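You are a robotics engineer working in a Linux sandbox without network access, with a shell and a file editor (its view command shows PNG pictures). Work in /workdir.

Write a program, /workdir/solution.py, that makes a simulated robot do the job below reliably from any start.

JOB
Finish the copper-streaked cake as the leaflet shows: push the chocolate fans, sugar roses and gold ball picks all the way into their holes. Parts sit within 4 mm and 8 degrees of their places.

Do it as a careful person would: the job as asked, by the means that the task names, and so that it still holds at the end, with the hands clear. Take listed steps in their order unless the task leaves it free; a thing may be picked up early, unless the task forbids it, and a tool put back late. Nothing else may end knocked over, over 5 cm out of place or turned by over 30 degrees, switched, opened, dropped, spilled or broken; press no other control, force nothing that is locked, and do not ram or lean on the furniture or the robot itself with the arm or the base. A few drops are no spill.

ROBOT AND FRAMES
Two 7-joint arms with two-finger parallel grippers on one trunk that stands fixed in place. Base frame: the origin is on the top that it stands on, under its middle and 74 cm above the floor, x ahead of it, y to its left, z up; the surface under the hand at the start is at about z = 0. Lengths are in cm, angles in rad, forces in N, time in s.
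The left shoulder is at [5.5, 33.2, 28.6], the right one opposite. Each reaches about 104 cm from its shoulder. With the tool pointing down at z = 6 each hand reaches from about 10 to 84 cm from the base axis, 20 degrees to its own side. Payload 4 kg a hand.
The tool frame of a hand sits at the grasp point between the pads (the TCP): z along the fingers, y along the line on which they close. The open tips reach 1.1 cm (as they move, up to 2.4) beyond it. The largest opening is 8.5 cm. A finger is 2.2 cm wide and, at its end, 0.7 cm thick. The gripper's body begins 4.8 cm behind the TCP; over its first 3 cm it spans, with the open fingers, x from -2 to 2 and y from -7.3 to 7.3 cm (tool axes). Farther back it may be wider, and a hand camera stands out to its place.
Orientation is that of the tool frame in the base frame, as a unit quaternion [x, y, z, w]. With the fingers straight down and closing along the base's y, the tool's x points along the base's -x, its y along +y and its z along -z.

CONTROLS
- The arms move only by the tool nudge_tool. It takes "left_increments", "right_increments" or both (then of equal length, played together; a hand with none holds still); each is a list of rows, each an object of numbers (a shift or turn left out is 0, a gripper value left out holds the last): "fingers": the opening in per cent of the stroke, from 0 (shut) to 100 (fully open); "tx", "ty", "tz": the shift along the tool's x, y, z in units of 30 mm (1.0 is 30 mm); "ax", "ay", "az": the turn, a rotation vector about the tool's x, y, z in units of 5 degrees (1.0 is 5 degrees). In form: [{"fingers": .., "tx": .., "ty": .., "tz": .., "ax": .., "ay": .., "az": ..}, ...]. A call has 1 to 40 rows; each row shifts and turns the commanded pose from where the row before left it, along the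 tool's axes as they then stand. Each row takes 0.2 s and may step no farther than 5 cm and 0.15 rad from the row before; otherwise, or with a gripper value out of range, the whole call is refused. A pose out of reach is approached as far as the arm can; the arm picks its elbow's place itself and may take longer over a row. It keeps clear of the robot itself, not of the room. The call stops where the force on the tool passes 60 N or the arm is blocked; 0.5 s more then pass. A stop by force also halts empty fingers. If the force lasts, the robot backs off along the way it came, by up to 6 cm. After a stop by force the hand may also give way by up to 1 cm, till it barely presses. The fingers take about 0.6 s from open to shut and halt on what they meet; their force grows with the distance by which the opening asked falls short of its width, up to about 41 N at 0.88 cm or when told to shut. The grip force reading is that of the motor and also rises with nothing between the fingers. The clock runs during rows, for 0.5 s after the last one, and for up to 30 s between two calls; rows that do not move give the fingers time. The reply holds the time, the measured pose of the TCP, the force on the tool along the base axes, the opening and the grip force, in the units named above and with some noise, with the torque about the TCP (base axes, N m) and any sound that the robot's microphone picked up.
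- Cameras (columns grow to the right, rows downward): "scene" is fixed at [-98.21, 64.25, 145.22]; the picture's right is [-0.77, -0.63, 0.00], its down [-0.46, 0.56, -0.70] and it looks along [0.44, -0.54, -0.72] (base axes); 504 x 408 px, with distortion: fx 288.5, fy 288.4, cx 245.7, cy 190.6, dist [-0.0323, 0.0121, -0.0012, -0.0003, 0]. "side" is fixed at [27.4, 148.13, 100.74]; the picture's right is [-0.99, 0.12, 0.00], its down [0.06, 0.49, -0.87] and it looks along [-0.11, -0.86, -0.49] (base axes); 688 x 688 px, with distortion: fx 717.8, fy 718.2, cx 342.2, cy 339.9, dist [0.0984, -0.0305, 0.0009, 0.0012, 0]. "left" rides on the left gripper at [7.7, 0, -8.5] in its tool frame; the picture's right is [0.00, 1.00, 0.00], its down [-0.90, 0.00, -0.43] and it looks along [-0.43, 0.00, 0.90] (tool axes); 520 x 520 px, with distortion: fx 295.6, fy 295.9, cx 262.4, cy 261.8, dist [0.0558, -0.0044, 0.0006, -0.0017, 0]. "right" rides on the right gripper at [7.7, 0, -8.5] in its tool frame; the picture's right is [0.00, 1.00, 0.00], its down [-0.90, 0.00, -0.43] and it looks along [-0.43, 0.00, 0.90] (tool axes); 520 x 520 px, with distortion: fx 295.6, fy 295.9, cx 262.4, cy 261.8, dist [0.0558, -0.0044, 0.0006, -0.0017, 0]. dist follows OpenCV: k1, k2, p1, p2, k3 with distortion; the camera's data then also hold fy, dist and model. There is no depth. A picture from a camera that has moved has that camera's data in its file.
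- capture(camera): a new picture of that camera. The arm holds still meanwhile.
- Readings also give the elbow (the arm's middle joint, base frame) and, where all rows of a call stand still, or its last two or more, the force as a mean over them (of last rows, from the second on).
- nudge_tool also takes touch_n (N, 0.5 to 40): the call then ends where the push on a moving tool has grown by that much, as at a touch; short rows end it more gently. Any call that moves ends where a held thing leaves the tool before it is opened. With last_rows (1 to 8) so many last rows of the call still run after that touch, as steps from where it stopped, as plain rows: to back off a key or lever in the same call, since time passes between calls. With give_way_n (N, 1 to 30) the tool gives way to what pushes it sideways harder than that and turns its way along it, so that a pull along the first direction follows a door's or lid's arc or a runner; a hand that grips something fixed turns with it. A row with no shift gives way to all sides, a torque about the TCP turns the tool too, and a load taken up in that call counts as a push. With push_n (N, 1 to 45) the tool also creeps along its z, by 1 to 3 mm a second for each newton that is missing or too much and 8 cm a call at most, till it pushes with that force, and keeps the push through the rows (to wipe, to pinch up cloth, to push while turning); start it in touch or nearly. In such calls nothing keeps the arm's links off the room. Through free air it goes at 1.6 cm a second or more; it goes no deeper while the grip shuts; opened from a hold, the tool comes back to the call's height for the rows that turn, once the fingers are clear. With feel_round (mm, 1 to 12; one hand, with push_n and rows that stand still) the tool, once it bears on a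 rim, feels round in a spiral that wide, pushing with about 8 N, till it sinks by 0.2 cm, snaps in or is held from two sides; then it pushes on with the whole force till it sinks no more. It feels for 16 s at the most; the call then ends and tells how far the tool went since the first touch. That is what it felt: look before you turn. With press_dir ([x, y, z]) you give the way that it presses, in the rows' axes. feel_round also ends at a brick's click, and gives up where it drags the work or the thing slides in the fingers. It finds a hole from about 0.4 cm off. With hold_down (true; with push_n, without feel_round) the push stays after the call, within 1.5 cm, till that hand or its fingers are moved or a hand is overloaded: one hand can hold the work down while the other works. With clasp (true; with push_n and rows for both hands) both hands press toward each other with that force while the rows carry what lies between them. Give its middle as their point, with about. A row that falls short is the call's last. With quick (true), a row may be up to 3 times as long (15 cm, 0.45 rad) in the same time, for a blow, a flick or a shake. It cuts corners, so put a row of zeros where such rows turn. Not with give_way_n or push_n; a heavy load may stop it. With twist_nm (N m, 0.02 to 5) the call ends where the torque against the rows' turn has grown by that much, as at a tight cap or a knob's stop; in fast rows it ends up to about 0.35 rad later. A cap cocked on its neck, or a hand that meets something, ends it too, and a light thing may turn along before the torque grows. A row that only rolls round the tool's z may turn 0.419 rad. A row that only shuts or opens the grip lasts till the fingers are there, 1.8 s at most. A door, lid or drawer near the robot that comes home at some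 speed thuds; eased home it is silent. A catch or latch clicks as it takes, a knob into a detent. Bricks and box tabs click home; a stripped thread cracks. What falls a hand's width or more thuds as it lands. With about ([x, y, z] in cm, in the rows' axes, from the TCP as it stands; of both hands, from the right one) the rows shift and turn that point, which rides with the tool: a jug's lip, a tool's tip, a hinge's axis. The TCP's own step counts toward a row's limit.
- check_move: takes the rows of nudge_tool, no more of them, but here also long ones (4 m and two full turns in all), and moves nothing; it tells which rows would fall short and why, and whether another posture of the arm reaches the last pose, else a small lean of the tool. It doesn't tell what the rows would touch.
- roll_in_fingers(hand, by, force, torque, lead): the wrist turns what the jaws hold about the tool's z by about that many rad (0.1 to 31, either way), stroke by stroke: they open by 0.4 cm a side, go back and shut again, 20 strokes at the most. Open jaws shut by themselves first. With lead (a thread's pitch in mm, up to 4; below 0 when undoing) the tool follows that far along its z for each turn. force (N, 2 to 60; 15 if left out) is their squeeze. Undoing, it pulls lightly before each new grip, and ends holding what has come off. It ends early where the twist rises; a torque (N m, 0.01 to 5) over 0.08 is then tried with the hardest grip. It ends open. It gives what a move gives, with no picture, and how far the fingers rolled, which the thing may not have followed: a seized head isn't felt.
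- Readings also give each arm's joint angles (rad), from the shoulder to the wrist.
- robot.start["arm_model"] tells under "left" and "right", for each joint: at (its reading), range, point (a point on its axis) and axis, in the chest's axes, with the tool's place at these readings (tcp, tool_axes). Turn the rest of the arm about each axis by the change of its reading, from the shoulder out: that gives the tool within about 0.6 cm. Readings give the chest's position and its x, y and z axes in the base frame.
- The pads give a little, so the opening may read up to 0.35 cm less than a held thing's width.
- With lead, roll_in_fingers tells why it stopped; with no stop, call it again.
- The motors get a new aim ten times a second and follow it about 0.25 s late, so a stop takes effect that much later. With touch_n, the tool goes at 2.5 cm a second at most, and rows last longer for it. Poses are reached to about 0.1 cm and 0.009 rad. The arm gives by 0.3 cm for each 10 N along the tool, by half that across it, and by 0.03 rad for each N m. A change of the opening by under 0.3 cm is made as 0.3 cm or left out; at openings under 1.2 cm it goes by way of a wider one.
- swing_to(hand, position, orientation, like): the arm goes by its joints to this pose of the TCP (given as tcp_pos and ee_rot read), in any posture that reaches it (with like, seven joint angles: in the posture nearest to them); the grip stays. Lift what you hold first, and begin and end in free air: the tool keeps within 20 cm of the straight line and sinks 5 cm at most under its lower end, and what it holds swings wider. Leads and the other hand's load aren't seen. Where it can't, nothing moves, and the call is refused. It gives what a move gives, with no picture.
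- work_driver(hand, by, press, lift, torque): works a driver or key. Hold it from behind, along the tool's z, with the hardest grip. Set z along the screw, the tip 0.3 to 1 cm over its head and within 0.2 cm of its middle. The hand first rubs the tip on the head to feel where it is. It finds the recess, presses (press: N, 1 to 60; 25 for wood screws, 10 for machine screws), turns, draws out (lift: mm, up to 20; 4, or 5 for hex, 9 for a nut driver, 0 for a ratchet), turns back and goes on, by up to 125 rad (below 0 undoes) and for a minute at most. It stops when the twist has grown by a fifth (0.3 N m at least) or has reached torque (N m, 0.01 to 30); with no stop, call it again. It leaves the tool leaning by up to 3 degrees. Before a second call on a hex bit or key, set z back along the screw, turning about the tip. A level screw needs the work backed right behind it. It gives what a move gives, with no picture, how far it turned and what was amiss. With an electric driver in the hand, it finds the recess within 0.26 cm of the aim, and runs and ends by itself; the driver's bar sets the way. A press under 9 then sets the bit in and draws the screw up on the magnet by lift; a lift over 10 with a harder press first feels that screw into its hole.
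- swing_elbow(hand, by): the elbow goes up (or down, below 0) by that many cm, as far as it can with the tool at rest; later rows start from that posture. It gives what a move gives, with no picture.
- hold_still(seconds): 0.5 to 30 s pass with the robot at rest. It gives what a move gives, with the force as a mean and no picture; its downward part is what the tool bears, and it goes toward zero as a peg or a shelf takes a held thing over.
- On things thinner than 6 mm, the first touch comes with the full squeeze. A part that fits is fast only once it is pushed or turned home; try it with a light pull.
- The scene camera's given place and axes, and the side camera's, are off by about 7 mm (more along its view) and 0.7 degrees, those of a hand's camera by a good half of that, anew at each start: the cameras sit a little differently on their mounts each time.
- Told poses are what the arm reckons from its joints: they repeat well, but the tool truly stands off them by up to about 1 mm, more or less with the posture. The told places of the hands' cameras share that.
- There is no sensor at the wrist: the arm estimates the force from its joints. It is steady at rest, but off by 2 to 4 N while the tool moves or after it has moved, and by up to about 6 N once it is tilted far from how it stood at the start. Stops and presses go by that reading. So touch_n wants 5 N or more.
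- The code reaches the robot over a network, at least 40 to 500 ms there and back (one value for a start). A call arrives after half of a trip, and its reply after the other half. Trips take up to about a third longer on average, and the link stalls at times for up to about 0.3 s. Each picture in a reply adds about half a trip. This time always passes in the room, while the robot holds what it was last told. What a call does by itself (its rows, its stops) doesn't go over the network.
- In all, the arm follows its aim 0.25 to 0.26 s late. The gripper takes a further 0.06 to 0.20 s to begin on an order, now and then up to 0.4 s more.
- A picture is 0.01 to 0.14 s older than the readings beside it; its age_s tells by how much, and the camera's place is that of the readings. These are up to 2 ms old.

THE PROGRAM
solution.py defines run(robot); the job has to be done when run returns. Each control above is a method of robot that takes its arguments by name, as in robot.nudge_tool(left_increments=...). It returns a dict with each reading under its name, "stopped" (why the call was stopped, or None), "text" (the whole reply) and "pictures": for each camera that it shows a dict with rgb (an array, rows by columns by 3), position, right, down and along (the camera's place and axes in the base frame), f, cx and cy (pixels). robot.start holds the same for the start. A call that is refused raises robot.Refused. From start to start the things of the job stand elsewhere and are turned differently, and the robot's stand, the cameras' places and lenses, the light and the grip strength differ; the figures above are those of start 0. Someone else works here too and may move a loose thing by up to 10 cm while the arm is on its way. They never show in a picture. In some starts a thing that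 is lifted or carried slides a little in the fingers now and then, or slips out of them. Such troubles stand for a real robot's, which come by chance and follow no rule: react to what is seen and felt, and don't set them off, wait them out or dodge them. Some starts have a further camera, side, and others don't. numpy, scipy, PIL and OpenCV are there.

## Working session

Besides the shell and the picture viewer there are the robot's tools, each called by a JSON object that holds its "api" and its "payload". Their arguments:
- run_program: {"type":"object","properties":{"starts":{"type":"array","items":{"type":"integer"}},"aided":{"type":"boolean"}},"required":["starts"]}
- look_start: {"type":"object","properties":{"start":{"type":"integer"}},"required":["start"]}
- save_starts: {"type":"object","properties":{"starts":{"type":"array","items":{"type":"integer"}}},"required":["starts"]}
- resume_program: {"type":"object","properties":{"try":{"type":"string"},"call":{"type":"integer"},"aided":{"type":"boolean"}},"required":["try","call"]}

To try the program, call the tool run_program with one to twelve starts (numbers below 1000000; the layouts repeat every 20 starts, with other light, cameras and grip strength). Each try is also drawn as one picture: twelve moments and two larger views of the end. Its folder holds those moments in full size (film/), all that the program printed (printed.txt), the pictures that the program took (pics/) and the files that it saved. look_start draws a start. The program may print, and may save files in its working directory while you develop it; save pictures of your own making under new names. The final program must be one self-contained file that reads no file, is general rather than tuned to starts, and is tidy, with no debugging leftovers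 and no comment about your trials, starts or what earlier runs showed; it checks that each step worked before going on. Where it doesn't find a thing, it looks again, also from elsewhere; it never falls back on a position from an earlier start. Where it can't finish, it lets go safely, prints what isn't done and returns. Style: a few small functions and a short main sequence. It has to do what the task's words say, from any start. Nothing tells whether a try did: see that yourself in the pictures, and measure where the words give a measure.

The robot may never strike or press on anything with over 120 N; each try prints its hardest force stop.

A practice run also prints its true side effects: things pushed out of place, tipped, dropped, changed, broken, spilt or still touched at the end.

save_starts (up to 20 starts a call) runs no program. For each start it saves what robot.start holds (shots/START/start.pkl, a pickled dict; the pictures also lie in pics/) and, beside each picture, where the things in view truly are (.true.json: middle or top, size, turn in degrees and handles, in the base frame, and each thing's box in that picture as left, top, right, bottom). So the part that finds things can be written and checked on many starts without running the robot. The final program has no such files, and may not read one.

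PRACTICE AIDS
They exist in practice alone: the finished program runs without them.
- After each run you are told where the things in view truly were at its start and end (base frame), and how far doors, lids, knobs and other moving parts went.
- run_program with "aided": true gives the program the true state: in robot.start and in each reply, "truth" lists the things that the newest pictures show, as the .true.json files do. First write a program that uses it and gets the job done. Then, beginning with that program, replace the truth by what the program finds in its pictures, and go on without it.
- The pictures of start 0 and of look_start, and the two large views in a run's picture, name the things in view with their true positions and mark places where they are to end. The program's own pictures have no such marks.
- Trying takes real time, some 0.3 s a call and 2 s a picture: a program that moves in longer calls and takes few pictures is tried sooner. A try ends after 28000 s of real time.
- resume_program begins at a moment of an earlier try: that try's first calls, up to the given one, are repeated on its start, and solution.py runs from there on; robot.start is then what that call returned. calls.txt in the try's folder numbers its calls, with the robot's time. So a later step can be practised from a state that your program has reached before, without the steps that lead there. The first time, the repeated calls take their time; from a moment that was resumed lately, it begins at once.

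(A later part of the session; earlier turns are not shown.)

View /tmp/m_right.png

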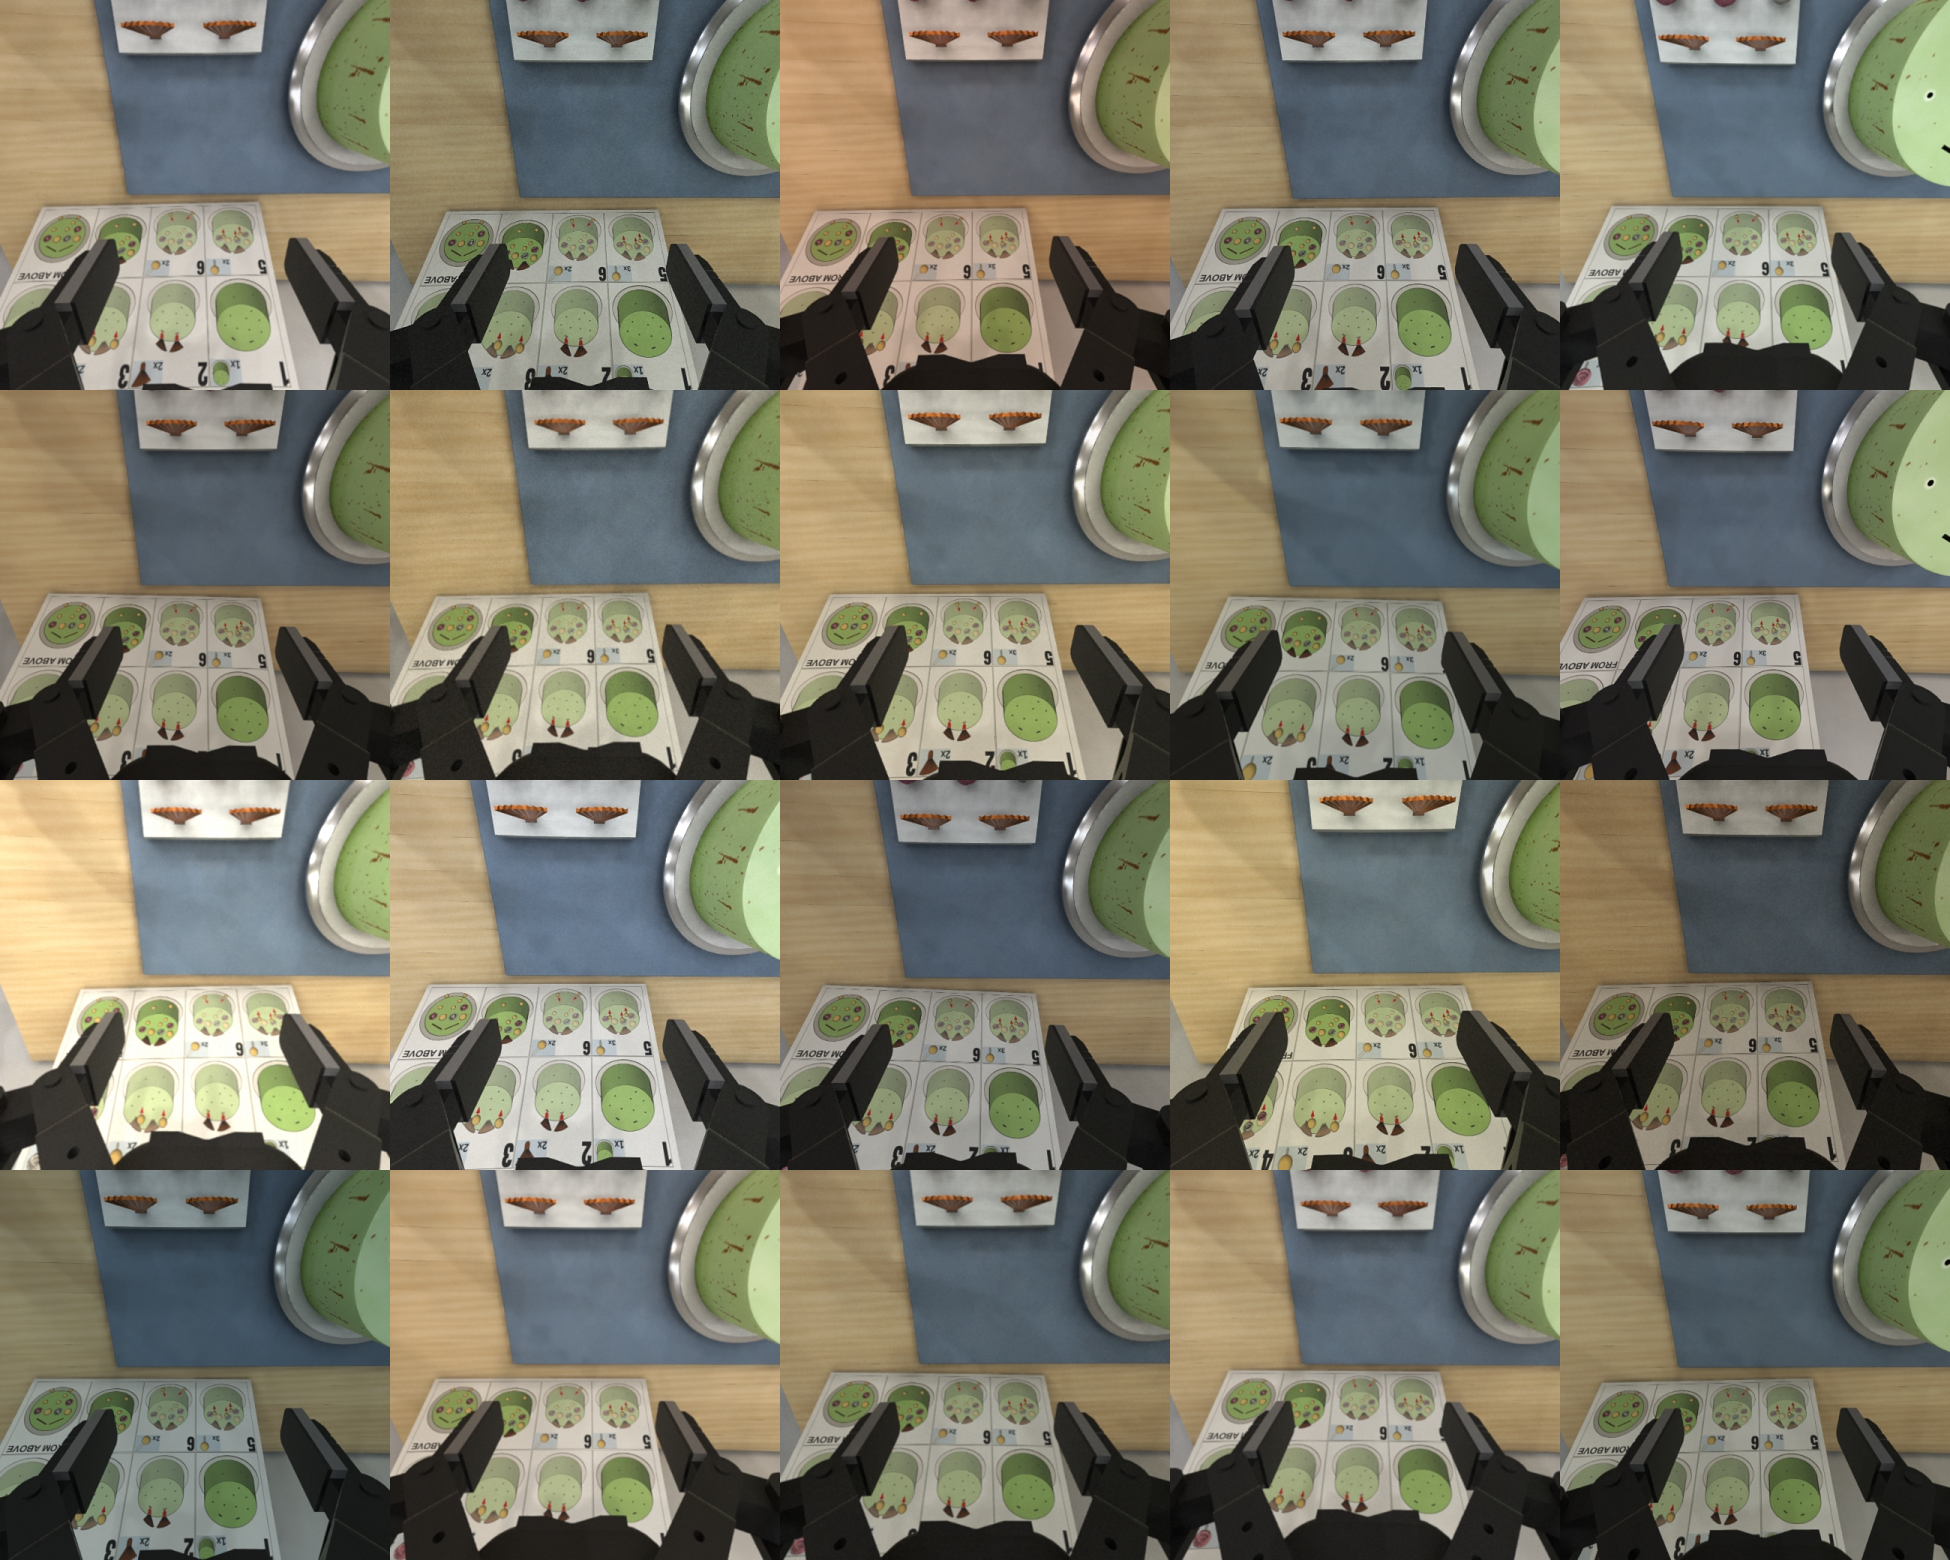

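View /workdir/shots/0/pics/000_side.png

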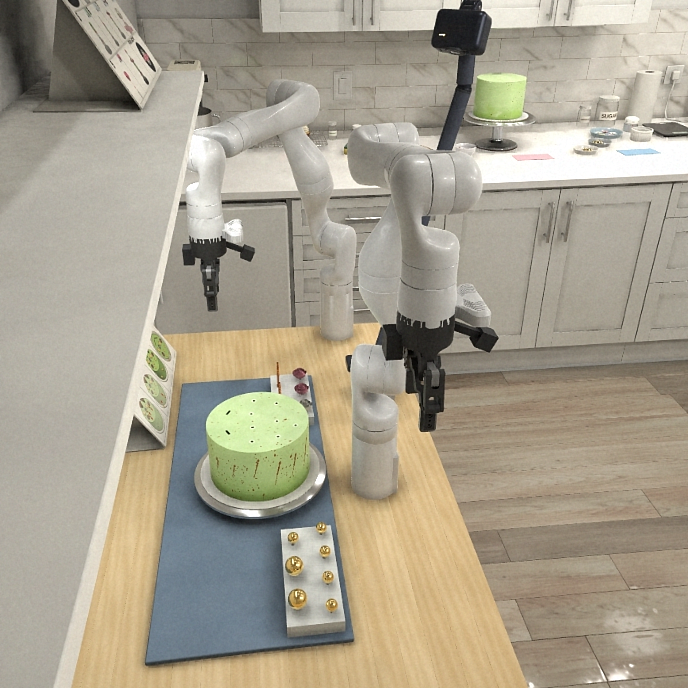

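```bash
cd /workdir && cat > /tmp/m.py <<'E'
import cv2,numpy as np,pickle
ims=[]
for i in [0,1,2,3]:
    ims.append(cv2.resize(cv2.imread(f'shots/{i}/pics/000_scene.png'),None,fx=1.6,fy=1.6,interpolation=cv2.INTER_CUBIC))
cv2.imwrite('/tmp/a.png',np.vstack([np.hstack(ims[:2]),np.hstack(ims[2:])]))
for i in range(20):
    s=pickle.load(open(f'shots/{i}/start.pkl','rb'))
    p=s['pictures']
    for h in ['left','right']:
        from scipy.spatial.transform import Rotation as R
        Rm=R.from_quat(s[h+'_ee_rot']).as_matrix()
        c=p[h]
        print(i,h,np.round(Rm.T@(c['position']-np.array(s[h+'_tcp_pos'])),2),np.round(Rm.T@c['along'],3),np.round(Rm.T@c['right'],3),c['f'],c['cx'],c['cy'],c['dist'],c['rgb'].shape)
E
python3 /tmp/m.py
```

```text
0 left [ 7.65  0.01 -8.48] [-0.43  -0.001  0.903] [-0.001  1.     0.001] 295.6 262.4 261.8 [ 0.0558 -0.0044  0.0006 -0.0017  0.    ] (520, 520, 3)
0 right [ 7.69 -0.01 -8.42] [-0.429 -0.001  0.903] [-0.001  1.     0.   ] 295.6 262.4 261.8 [ 0.0558 -0.0044  0.0006 -0.0017  0.    ] (520, 520, 3)
1 left [ 7.65  0.03 -8.46] [-0.43   0.     0.903] [-0.001  1.    -0.   ] 295.6 262.4 261.8 [ 0.0558 -0.0044  0.0006 -0.0017  0.    ] (520, 520, 3)
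1 right [ 7.69  0.   -8.38] [-0.431 -0.001  0.903] [-0.001  1.     0.   ] 295.6 262.4 261.8 [ 0.0558 -0.0044  0.0006 -0.0017  0.    ] (520, 520, 3)
2 left [ 7.63 -0.01 -8.42] [-0.43  -0.001  0.903] [-0.     1.     0.001] 295.6 262.4 261.8 [ 0.0558 -0.0044  0.0006 -0.0017  0.    ] (520, 520, 3)
2 right [ 7.66  0.01 -8.39] [-0.43  -0.001  0.903] [0.    1.    0.001] 295.6 262.4 261.8 [ 0.0558 -0.0044  0.0006 -0.0017  0.    ] (520, 520, 3)
3 left [ 7.59 -0.04 -8.47] [-0.43   0.001  0.903] [ 0.001  1.    -0.001] 295.6 262.4 261.8 [ 0.0558 -0.0044  0.0006 -0.0017  0.    ] (520, 520, 3)
3 right [ 7.67  0.   -8.37] [-0.43   0.001  0.903] [ 0.     1.    -0.001] 295.6 262.4 261.8 [ 0.0558 -0.0044  0.0006 -0.0017  0.    ] (520, 520, 3)
4 left [ 7.72  0.06 -8.45] [-0.428  0.002  0.904] [-0.     1.    -0.002] 295.6 262.4 261.8 [ 0.0558 -0.0044  0.0006 -0.0017  0.    ] (520, 520, 3)
4 right [ 7.68  0.01 -8.42] [-0.429  0.003  0.903] [ 0.     1.    -0.003] 295.6 262.4 261.8 [ 0.0558 -0.0044  0.0006 -0.0017  0.    ] (520, 520, 3)
5 left [ 7.63 -0.01 -8.45] [-0.431 -0.     0.902] [-0.  1.  0.] 295.6 262.4 261.8 [ 0.0558 -0.0044  0.0006 -0.0017  0.    ] (520, 520, 3)
5 right [ 7.69  0.02 -8.37] [-0.432  0.001  0.902] [ 0.001  1.    -0.   ] 295.6 262.4 261.8 [ 0.0558 -0.0044  0.0006 -0.0017  0.    ] (520, 520, 3)
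6 left [ 7.76 -0.07 -8.44] [-0.43   0.002  0.903] [ 0.002  1.    -0.002] 295.6 262.4 261.8 [ 0.0558 -0.0044  0.0006 -0.0017  0.    ] (520, 520, 3)
6 right [ 7.67  0.04 -8.37] [-0.43   0.001  0.903] [ 0.     1.    -0.001] 295.6 262.4 261.8 [ 0.0558 -0.0044  0.0006 -0.0017  0.    ] (520, 520, 3)
7 left [ 7.72 -0.04 -8.47] [-0.431 -0.001  0.902] [-0.     1.     0.001] 295.6 262.4 261.8 [ 0.0558 -0.0044  0.0006 -0.0017  0.    ] (520, 520, 3)
7 right [ 7.67 -0.01 -8.37] [-0.431 -0.001  0.902] [-0.001  1.     0.   ] 295.6 262.4 261.8 [ 0.0558 -0.0044  0.0006 -0.0017  0.    ] (520, 520, 3)
8 left [ 7.71 -0.05 -8.47] [-0.429  0.001  0.903] [-0.001  1.    -0.001] 295.6 262.4 261.8 [ 0.0558 -0.0044  0.0006 -0.0017  0.    ] (520, 520, 3)
8 right [ 7.69 -0.01 -8.41] [-0.429 -0.     0.903] [-0.002  1.    -0.   ] 295.6 262.4 261.8 [ 0.0558 -0.0044  0.0006 -0.0017  0.    ] (520, 520, 3)
9 left [ 7.68 -0.04 -8.47] [-0.431 -0.001  0.903] [0.    1.    0.001] 295.6 262.4 261.8 [ 0.0558 -0.0044  0.0006 -0.0017  0.    ] (520, 520, 3)
9 right [ 7.67 -0.01 -8.38] [-0.431 -0.001  0.902] [-0.001  1.     0.001] 295.6 262.4 261.8 [ 0.0558 -0.0044  0.0006 -0.0017  0.    ] (520, 520, 3)
10 left [ 7.65 -0.01 -8.47] [-0.431  0.     0.902] [0.001 1.    0.   ] 295.6 262.4 261.8 [ 0.0558 -0.0044  0.0006 -0.0017  0.    ] (520, 520, 3)
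10 right [ 7.71 -0.01 -8.39] [-0.432  0.     0.902] [0. 1. 0.] 295.6 262.4 261.8 [ 0.0558 -0.0044  0.0006 -0.0017  0.    ] (520, 520, 3)
11 left [ 7.76  0.   -8.46] [-0.429 -0.     0.903] [0.002 1.    0.001] 295.6 262.4 261.8 [ 0.0558 -0.0044  0.0006 -0.0017  0.    ] (520, 520, 3)
11 right [ 7.69 -0.02 -8.38] [-0.429  0.001  0.903] [0.003 1.    0.   ] 295.6 262.4 261.8 [ 0.0558 -0.0044  0.0006 -0.0017  0.    ] (520, 520, 3)
12 left [ 7.62  0.03 -8.45] [-0.432 -0.002  0.902] [-0.003  1.     0.   ] 295.6 262.4 261.8 [ 0.0558 -0.0044  0.0006 -0.0017  0.    ] (520, 520, 3)
12 right [ 7.7   0.04 -8.38] [-0.43  -0.002  0.903] [-0.002  1.     0.001] 295.6 262.4 261.8 [ 0.0558 -0.0044  0.0006 -0.0017  0.    ] (520, 520, 3)
13 left [ 7.72 -0.01 -8.46] [-0.428 -0.001  0.904] [-0.     1.     0.001] 295.6 262.4 261.8 [ 0.0558 -0.0044  0.0006 -0.0017  0.    ] (520, 520, 3)
13 right [ 7.7   0.   -8.36] [-0.428  0.     0.904] [0.001 1.    0.   ] 295.6 262.4 261.8 [ 0.0558 -0.0044  0.0006 -0.0017  0.    ] (520, 520, 3)
14 left [ 7.7   0.06 -8.45] [-0.43  -0.     0.903] [-0.  1. -0.] 295.6 262.4 261.8 [ 0.0558 -0.0044  0.0006 -0.0017  0.    ] (520, 520, 3)
14 right [ 7.69 -0.01 -8.39] [-0.431 -0.     0.902] [-0.  1.  0.] 295.6 262.4 261.8 [ 0.0558 -0.0044  0.0006 -0.0017  0.    ] (520, 520, 3)
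15 left [ 7.68  0.03 -8.45] [-0.431 -0.001  0.902] [-0.001  1.     0.001] 295.6 262.4 261.8 [ 0.0558 -0.0044  0.0006 -0.0017  0.    ] (520, 520, 3)
15 right [ 7.7   0.   -8.41] [-0.43  -0.001  0.903] [-0.001  1.     0.   ] 295.6 262.4 261.8 [ 0.0558 -0.0044  0.0006 -0.0017  0.    ] (520, 520, 3)
16 left [ 7.68  0.08 -8.47] [-0.429 -0.002  0.903] [-0.003  1.     0.   ] 295.6 262.4 261.8 [ 0.0558 -0.0044  0.0006 -0.0017  0.    ] (520, 520, 3)
16 right [ 7.68  0.   -8.35] [-0.43  -0.001  0.903] [-0.002  1.    -0.   ] 295.6 262.4 261.8 [ 0.0558 -0.0044  0.0006 -0.0017  0.    ] (520, 520, 3)
17 left [ 7.64 -0.03 -8.45] [-0.432  0.     0.902] [0.001 1.    0.   ] 295.6 262.4 261.8 [ 0.0558 -0.0044  0.0006 -0.0017  0.    ] (520, 520, 3)
17 right [ 7.72 -0.03 -8.39] [-0.432  0.     0.902] [0.001 1.    0.   ] 295.6 262.4 261.8 [ 0.0558 -0.0044  0.0006 -0.0017  0.    ] (520, 520, 3)
18 left [ 7.63 -0.03 -8.46] [-0.429  0.001  0.903] [ 0.001  1.    -0.001] 295.6 262.4 261.8 [ 0.0558 -0.0044  0.0006 -0.0017  0.    ] (520, 520, 3)
18 right [ 7.68 -0.02 -8.38] [-0.43   0.003  0.903] [ 0.002  1.    -0.002] 295.6 262.4 261.8 [ 0.0558 -0.0044  0.0006 -0.0017  0.    ] (520, 520, 3)
19 left [ 7.72  0.06 -8.44] [-0.43   0.002  0.903] [ 0.     1.    -0.002] 295.6 262.4 261.8 [ 0.0558 -0.0044  0.0006 -0.0017  0.    ] (520, 520, 3)
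19 right [ 7.71 -0.03 -8.35] [-0.431  0.003  0.902] [ 0.001  1.    -0.003] 295.6 262.4 261.8 [ 0.0558 -0.0044  0.0006 -0.0017  0.    ] (520, 520, 3)
```

View /tmp/a.png

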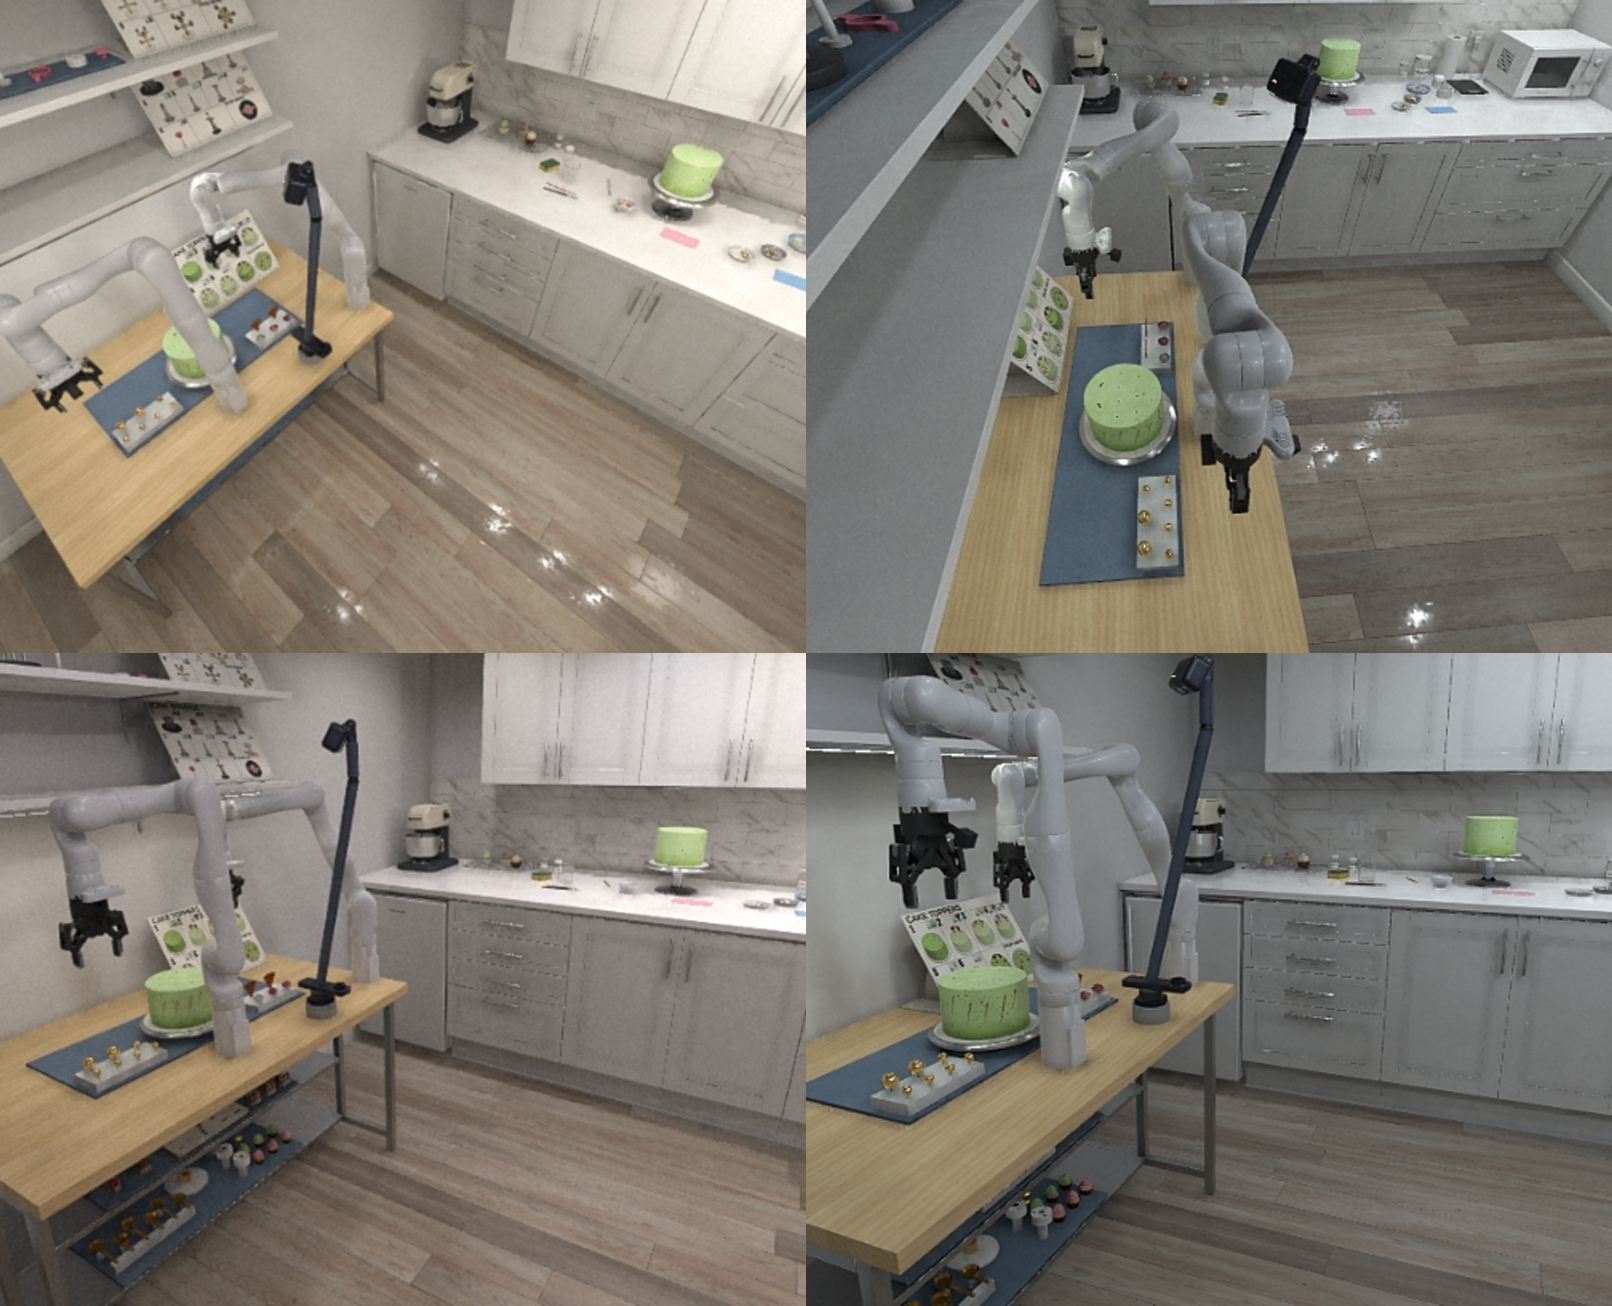

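```bash
mkdir -p /workdir/dev && cd /workdir && cat > dev/util.py <<'E'
import numpy as np,cv2,pickle,json
def K(c): return np.array([[c['f'],0,c['cx']],[0,c.get('fy',c['f']),c['cy']],[0,0,1.]])
def Rc(c): return np.array([c['right'],c['down'],c['along']],float).T
def ray(c,uv):
    n=cv2.undistortPoints(np.array([[uv]],float),K(c),np.array(c['dist'],float))[0,0]
    d=Rc(c)@np.array([n[0],n[1],1]); return np.array(c['position'],float),d/np.linalg.norm(d)
def tri(rs):
    A=sum(np.eye(3)-np.outer(d,d) for o,d in rs); b=sum((np.eye(3)-np.outer(d,d))@o for o,d in rs)
    p=np.linalg.solve(A,b); return p,[np.linalg.norm(np.cross(p-o,d)) for o,d in rs]
def proj(c,P):
    q=(np.atleast_2d(P)-c['position'])@Rc(c)
    return cv2.projectPoints(q.astype(float),np.zeros(3),np.zeros(3),K(c),np.array(c['dist'],float))[0][:,0]
def st(i): return pickle.load(open(f'/workdir/shots/{i}/start.pkl','rb'))
E
cat > /tmp/t.py <<'E'
import sys; sys.path.insert(0,'/workdir/dev')
from util import *
s0,s1,s2,s3=[st(i)['pictures'] for i in range(4)]
print('shelf corner',tri([ray(s0['side'],(205,72)),ray(s1['scene'],((1083-806)/1.6,87/1.6)),ray(s0['scene'],(291/1.6,124/1.6))]))
print('mast top',tri([ray(s0['side'],(460,30)),ray(s1['scene'],((1292-806)/1.6,80/1.6)),ray(s0['scene'],(298/1.6,185/1.6)),ray(s2['scene'],(338/1.6,(737-653)/1.6))]))
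print('mast knee',tri([ray(s0['side'],(465,88)),ray(s1['scene'],((1300-806)/1.6,130/1.6)),ray(s0['scene'],(316/1.6,218/1.6)),ray(s2['scene'],(353/1.6,(780-653)/1.6))]))
print('mast foot',tri([ray(s0['scene'],(309/1.6,340/1.6)),ray(s2['scene'],(322/1.6,(985-653)/1.6)),ray(s3['scene'],((1152-806)/1.6,(980-653)/1.6))]))
E
python3 /tmp/t.py
```

```text
shelf corner (array([ 38.50245718, -41.79694259,  69.71753305]), [np.float64(0.9001427751302782), np.float64(1.491727436333565), np.float64(1.1759251392296977)])
mast top (array([-12.49422712,   0.55538721,  83.88414889]), [np.float64(1.1954576106286494), np.float64(1.983593133229428), np.float64(2.3988353366488586), np.float64(2.014868480712968)])
mast knee (array([-15.5376053 ,  -1.42056649,  72.94539722]), [np.float64(0.7696228392001181), np.float64(0.8448217861042684), np.float64(1.7125220354242365), np.float64(1.8281250475491044)])
mast foot (array([ 0.08823128, -2.09974611,  9.65862151]), [np.float64(1.9865660292140856), np.float64(0.8951734870167704), np.float64(1.1012164285546298)])
```

```bash
cd /workdir && cat > dev/lib0.py <<'E'
import numpy as np, pickle, json, cv2
from scipy.spatial.transform import Rotation as Rot
DOWN=np.diag([-1.,1,-1])
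def rz(d): return Rot.from_euler('z',d,degrees=True).as_matrix()
def ori(yaw=0,pitch=0,roll=0):
    return rz(yaw)@Rot.from_euler('y',-pitch,degrees=True).as_matrix()@Rot.from_euler('x',roll,degrees=True).as_matrix()@DOWN
class Arm:
    def __init__(s,robot,hand):
        s.r=robot;s.h=hand;s.last=robot.start;s.log=[]
    @property
    def p(s): return np.array(s.last[s.h+'_tcp_pos'])
    @property
    def R(s): return Rot.from_quat(s.last[s.h+'_ee_rot']).as_matrix()
    def rows(s,p,R,step=3.0,turn=0.12,p0=None,R0=None):
        p0=s.p if p0 is None else p0;R0=s.R if R0 is None else R0
        rv=Rot.from_matrix(R0.T@R).as_rotvec()
        n=int(max(1,np.ceil(np.linalg.norm(p-p0)/step),np.ceil(np.linalg.norm(rv)/turn)))
        out=[]
        for i in range(n):
            Ri=R0@Rot.from_rotvec(rv*i/n).as_matrix()
            t=Ri.T@(p-p0)/n/3;a=np.degrees(rv/n)/5
            out.append(dict(tx=t[0],ty=t[1],tz=t[2],ax=a[0],ay=a[1],az=a[2]))
        return [{k:float(v) for k,v in r.items()} for r in out]
    def call(s,rows,**kw):
        s.last=s.r.nudge_tool(**{s.h+'_increments':rows},**kw); return s.last
    def go(s,p,R=None,step=3.0,fingers=None,**kw):
        p=np.array(p,float);R=s.R if R is None else R
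        rows=s.rows(p,R,step)
        if fingers is not None: rows[0]['fingers']=fingers
        for i in range(0,len(rows),40): s.call(rows[i:i+40],**kw)
        print(s.h,'go',p.round(2),'err',(s.p-p).round(2),'rot',np.degrees(Rot.from_matrix(s.R@R.T).as_rotvec()).round(1),s.last['stopped'],'q',s.last[s.h+'_joint angles'],'F',s.last[s.h+'_wrist_force'],list(s.last.get('pictures',{})),'t',s.last['time'])
    def snap(s,name=None):
        r=s.r.capture(camera=s.h); c=r['pictures'][s.h]; s.log.append((name,c,{k:v for k,v in r.items() if k!='pictures'}))
        pickle.dump(s.log,open(f'{s.h}_log.pkl','wb')); return c
E
cat dev/lib0.py > solution.py; cat >> solution.py <<'E'
def run(robot):
    R=Arm(robot,'right');L=Arm(robot,'left')
    R.go([46,-5,28],ori(0,48)); print(R.last['text']); R.snap()
    R.go([49,-15,15],ori(0,48)); R.snap()
    R.go([49,5,15],ori(0,48)); R.snap()
    R.go([56,5,27],ori(0,48)); R.snap()
    R.go([56,-15,27],ori(0,48)); R.snap()
    R.go([40,-10,28],ori(0,0))
    R.go([28,2,20],ori(0,0)); R.snap()
    R.go([26,-20,25],ori(0,0))
    L.go([28,55,30],ori(0,0)); L.snap()
    L.go([33,30,30],ori(0,0)); L.snap()
    L.go([36,30,24],ori(0,0)); L.snap()
    print(L.last['text'])
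    for p,Rm in [([18.5,49.1,5],ori(0,0)),([18.5,49.1,5],ori(45,-15)),([18.5,9.5,5],ori(0,0)),([22,30,18],ori(0,0)),([18.5,-4.4,5],ori(0,0))]:
        rows=L.rows(np.array(p),Rm,step=100,turn=10)
        print(robot.check_move(left_increments=rows)['text'])
E
```

```text
(no output)
```

{"api": "run_program", "payload": {"starts": [0], "aided": true}}

```text
start 0: the program ran to its end; ended at 36 s after 25 calls; force stops 0; side effects: none; picture: runs/003_start0/film.png
truly, at the start (base frame, cm): copper-streaked cake middle [29.2, 30.0, 10.4], turned -90.0 degrees; copper chocolate fan middle [24.1, 7.0, 5.3], turned -90.0 degrees; copper chocolate fan middle [24.1, -2.0, 5.3], turned -90.0 degrees; large gold ball pick middle [23.9, 65.1, 4.3], turned -90.0 degrees; large gold ball pick middle [24.0, 58.1, 4.3], turned -90.0 degrees; white sugar rose middle [18.4, 9.5, 3.9], turned -90.0 degrees; pink sugar rose middle [18.6, 2.6, 3.9], turned -90.0 degrees; pink sugar rose middle [18.6, -4.4, 3.9], turned -90.0 degrees; small gold ball pick middle [23.9, 51.0, 3.7], turned -90.0 degrees; small gold ball pick middle [18.5, 49.1, 3.7], turned -90.0 degrees; small gold ball pick middle [18.5, 54.9, 3.7], turned -90.0 degrees; small gold ball pick middle [18.5, 60.7, 3.7], turned -90.0 degrees; small gold ball pick middle [18.5, 66.5, 3.7], turned -90.0 degrees; cake topper leaflet middle [60.0, -5.4, 13.3], turned -89.0 degrees; low turntable platter middle [29.2, 30.0, 3.7], turned to -0.0 degrees (shut 0.0, open 360.0); cake topper board middle [31.7, 30.0, 1.7], turned -90.0 degrees
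truly, at the end (base frame, cm): copper-streaked cake middle [29.2, 30.0, 10.4], turned -90.0 degrees; copper chocolate fan middle [24.1, 7.0, 5.3], turned -90.0 degrees; copper chocolate fan middle [24.1, -2.0, 5.3], turned -90.0 degrees; large gold ball pick middle [23.9, 65.1, 4.3], turned -90.0 degrees; large gold ball pick middle [24.0, 58.1, 4.3], turned -90.0 degrees; white sugar rose middle [18.4, 9.5, 3.9], turned -90.0 degrees; pink sugar rose middle [18.6, 2.6, 3.9], turned -90.0 degrees; pink sugar rose middle [18.6, -4.4, 3.9], turned -90.0 degrees; small gold ball pick middle [23.9, 51.0, 3.7], turned -90.0 degrees; small gold ball pick middle [18.5, 49.1, 3.7], turned -90.0 degrees; small gold ball pick middle [18.5, 54.9, 3.7], turned -90.0 degrees; small gold ball pick middle [18.5, 60.7, 3.7], turned -90.0 degrees; small gold ball pick middle [18.5, 66.5, 3.7], turned -90.0 degrees; low turntable platter middle [29.2, 30.0, 3.7], turned to -0.0 degrees (shut 0.0, open 360.0); cake topper board middle [31.7, 30.0, 1.7], turned -90.0 degrees; cake topper leaflet middle [60.0, -5.4, 13.3], turned -89.0 degrees
truly, parts that move: low turntable platter turns from 0 (shut) to 360 (open) degrees: -0 at the start, -0 to -0 on the way, -0 at the end
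1, 0.728, 1.464] F [1.4, -0.7, -2.0] [] t 11.3
right go [ 56. -15.  27.] err [-0.01 -0.05  0.04] rot [0.1 0.1 0. ] None q [0.792, 0.232, 0.251, 2.105, 1.386, 0.361, 1.337] F [0.4, 0.1, 1.0] [] t 14.3
right go [ 40. -10.  28.] err [-0.03  0.16  0.04] rot [-0.2 -0.1 -0.1] None q [0.384, 0.29, -0.283, 1.618, 0.087, 1.246, 2.456] F [2.3, -1.1, 0.3] [] t 17.7
right go [28.  2. 20.] err [-0.02 -0.15 -0.11] rot [-0.1  0.2  0.3] None q [0.733, 0.393, -0.37, 1.773, 0.161, 1.011, 1.983] F [1.1, -2.2, 1.7] [] t 20.1
right go [ 26. -20.  25.] err [-0.06  0.03  0.07] rot [ 0.2  0.  -0.3] None q [0.309, -0.096, -0.232, 2.142, -0.03, 1.091, 2.611] F [1.3, -0.3, 0.4] [] t 23.3
left go [28. 55. 30.] err [ 0.09  0.05 -0.02] rot [0.  0.2 0. ] None q [-0.794, 0.033, -0.007, 1.852, 0.003, 1.258, -2.356] F [-0.5, -0.9, 0.9] [] t 26.2
left go [33. 30. 30.] err [-0.01  0.03  0.06] rot [-0.1 -0.2  0.2] None q [-1.147, -0.122, -1.1, 1.925, -0.115, 1.271, -3.06] F [-0.9, 0.3, 1.5] [] t 30.2
left go [36. 30. 24.] err [ 0.03  0.   -0.03] rot [ 0.   0.1 -0.3] None q [-1.948, -0.279, -1.738, 1.995, -0.307, 1.121, -2.793] F [-2.3, -2.1, 1.7] [] t 32.8
time: 32.8
left_tcp_pos: [36.03, 30.0, 23.97]
left_ee_rot: [0.003, 1.0, 0.0, -0.001]
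left_wrist_force: [-2.3, -2.1, 1.7]
left_torque: [0.44, -0.41, 0.07]
left_width: 8.51
left_grasp_force: 0.1
left_joint angles: [-1.948, -0.279, -1.738, 1.995, -0.307, 1.121, -2.793]
left_elbow: [9.3, 21.2, 68.88]
right_tcp_pos: [25.94, -19.9, 25.01]
right_ee_rot: [0.002, 1.0, 0.0, 0.0]
right_wrist_force: [1.2, -0.7, 1.2]
right_torque: [0.11, 0.19, -0.29]
right_width: 8.51
right_grasp_force: 0.0
right_joint angles: [0.312, -0.093, -0.236, 2.14, -0.026, 1.093, 2.602]
right_elbow: [2.32, -34.81, 70.49]
left joints allow a turn about the tool's z of: [6.109, -1.222]
chest position: [-0.0, -0.0, 28.58]
chest axes: [[1.0, 0.0, 0.0], [0.0, 1.0, 0.0], [0.0, 0.0, 1.0]]
left hand would fall short: row 1 (row 1: joint 4 at its end (1 is at the shoulder); short by 7.0 cm and 0.0 rad; no clear posture reaches the last pose from here; it does with the tool turned by [-0.262, 0.0, 0.0] rad about the base axes)
left hand would fall short: row 1 (row 1: joint 1 at its end (1 is at the shoulder); short by 2.9 cm and 0.07 rad; another posture of the arm reaches the last pose)
every row is in reach
every row is in reach
left hand would fall short: row 1 (row 1: the arm would meet the robot's body; short by 12.5 cm and 0.0 rad; another posture of the arm reaches the last pose)
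```

```bash
cd /workdir/runs/003_start0 && ls . pics film | head -80; head -5 printed.txt | cut -c1-300; cat calls.txt | cut -c1-150 | head -8; python3 -c "
import pickle,cv2,numpy as np
L=pickle.load(open('right_log.pkl','rb'))
ims=[cv2.resize(c['rgb'][::-1,::-1,::-1].copy(),None,fx=1.5,fy=1.5,interpolation=cv2.INTER_CUBIC) for n,c,r in L]
cv2.imwrite('/tmp/a.png',np.vstack([np.hstack([ims[3][200:],ims[4][200:]]),np.hstack([ims[2][200:],ims[1][200:]])]))
cv2.imwrite('/tmp/b.png',cv2.resize(L[0][1]['rgb'][::-1,::-1,::-1].copy(),None,fx=2.4,fy=2.4,interpolation=cv2.INTER_CUBIC))
print(L[0][2].keys())
"
```

```text
.:
calls.txt
film
film.png
left_log.pkl
pics
printed.txt
right_log.pkl
solution.py

film:
00_0s.png
01_5s.png
02_5s.png
03_11s.png
04_18s.png
05_18s.png
06_23s.png
07_23s.png
08_30s.png
09_36s.png
10_36s.png
11_36s.png

pics:
000_left.json
000_left.png
000_right.json
000_right.png
000_scene.json
000_scene.png
000_side.json
000_side.png
002_right.json
002_right.png
005_right.json
005_right.png
007_right.json
007_right.png
010_right.json
010_right.png
012_right.json
012_right.png
016_right.json
016_right.png
020_left.json
020_left.png
023_left.json
023_left.png
025_left.json
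025_left.png
right go [46. -5. 28.] err [0.01 0.06 0.05] rot [ 0.3  0.1 -0. ] None q [1.37, 0.225, 0.419, 2.084, 1.122, 0.648, 1.288] F [-1.0, -0.6, 0.5] [] t 2.3
time: 2.3
left_tcp_pos: [6.21, 67.64, 44.38]
left_ee_rot: [0.0, 1.0, 0.0, 0.0]
left_wrist_force: [0.0, -0.2, 0.4]
1 2.3 s nudge_tool
2 2.7 s capture
3 5.2 s nudge_tool
4 5.7 s capture
5 8.6 s nudge_tool
6 9.1 s capture
7 11.3 s nudge_tool
8 11.8 s capture
dict_keys(['stopped', 'text', 'taken', 'truth'])
```

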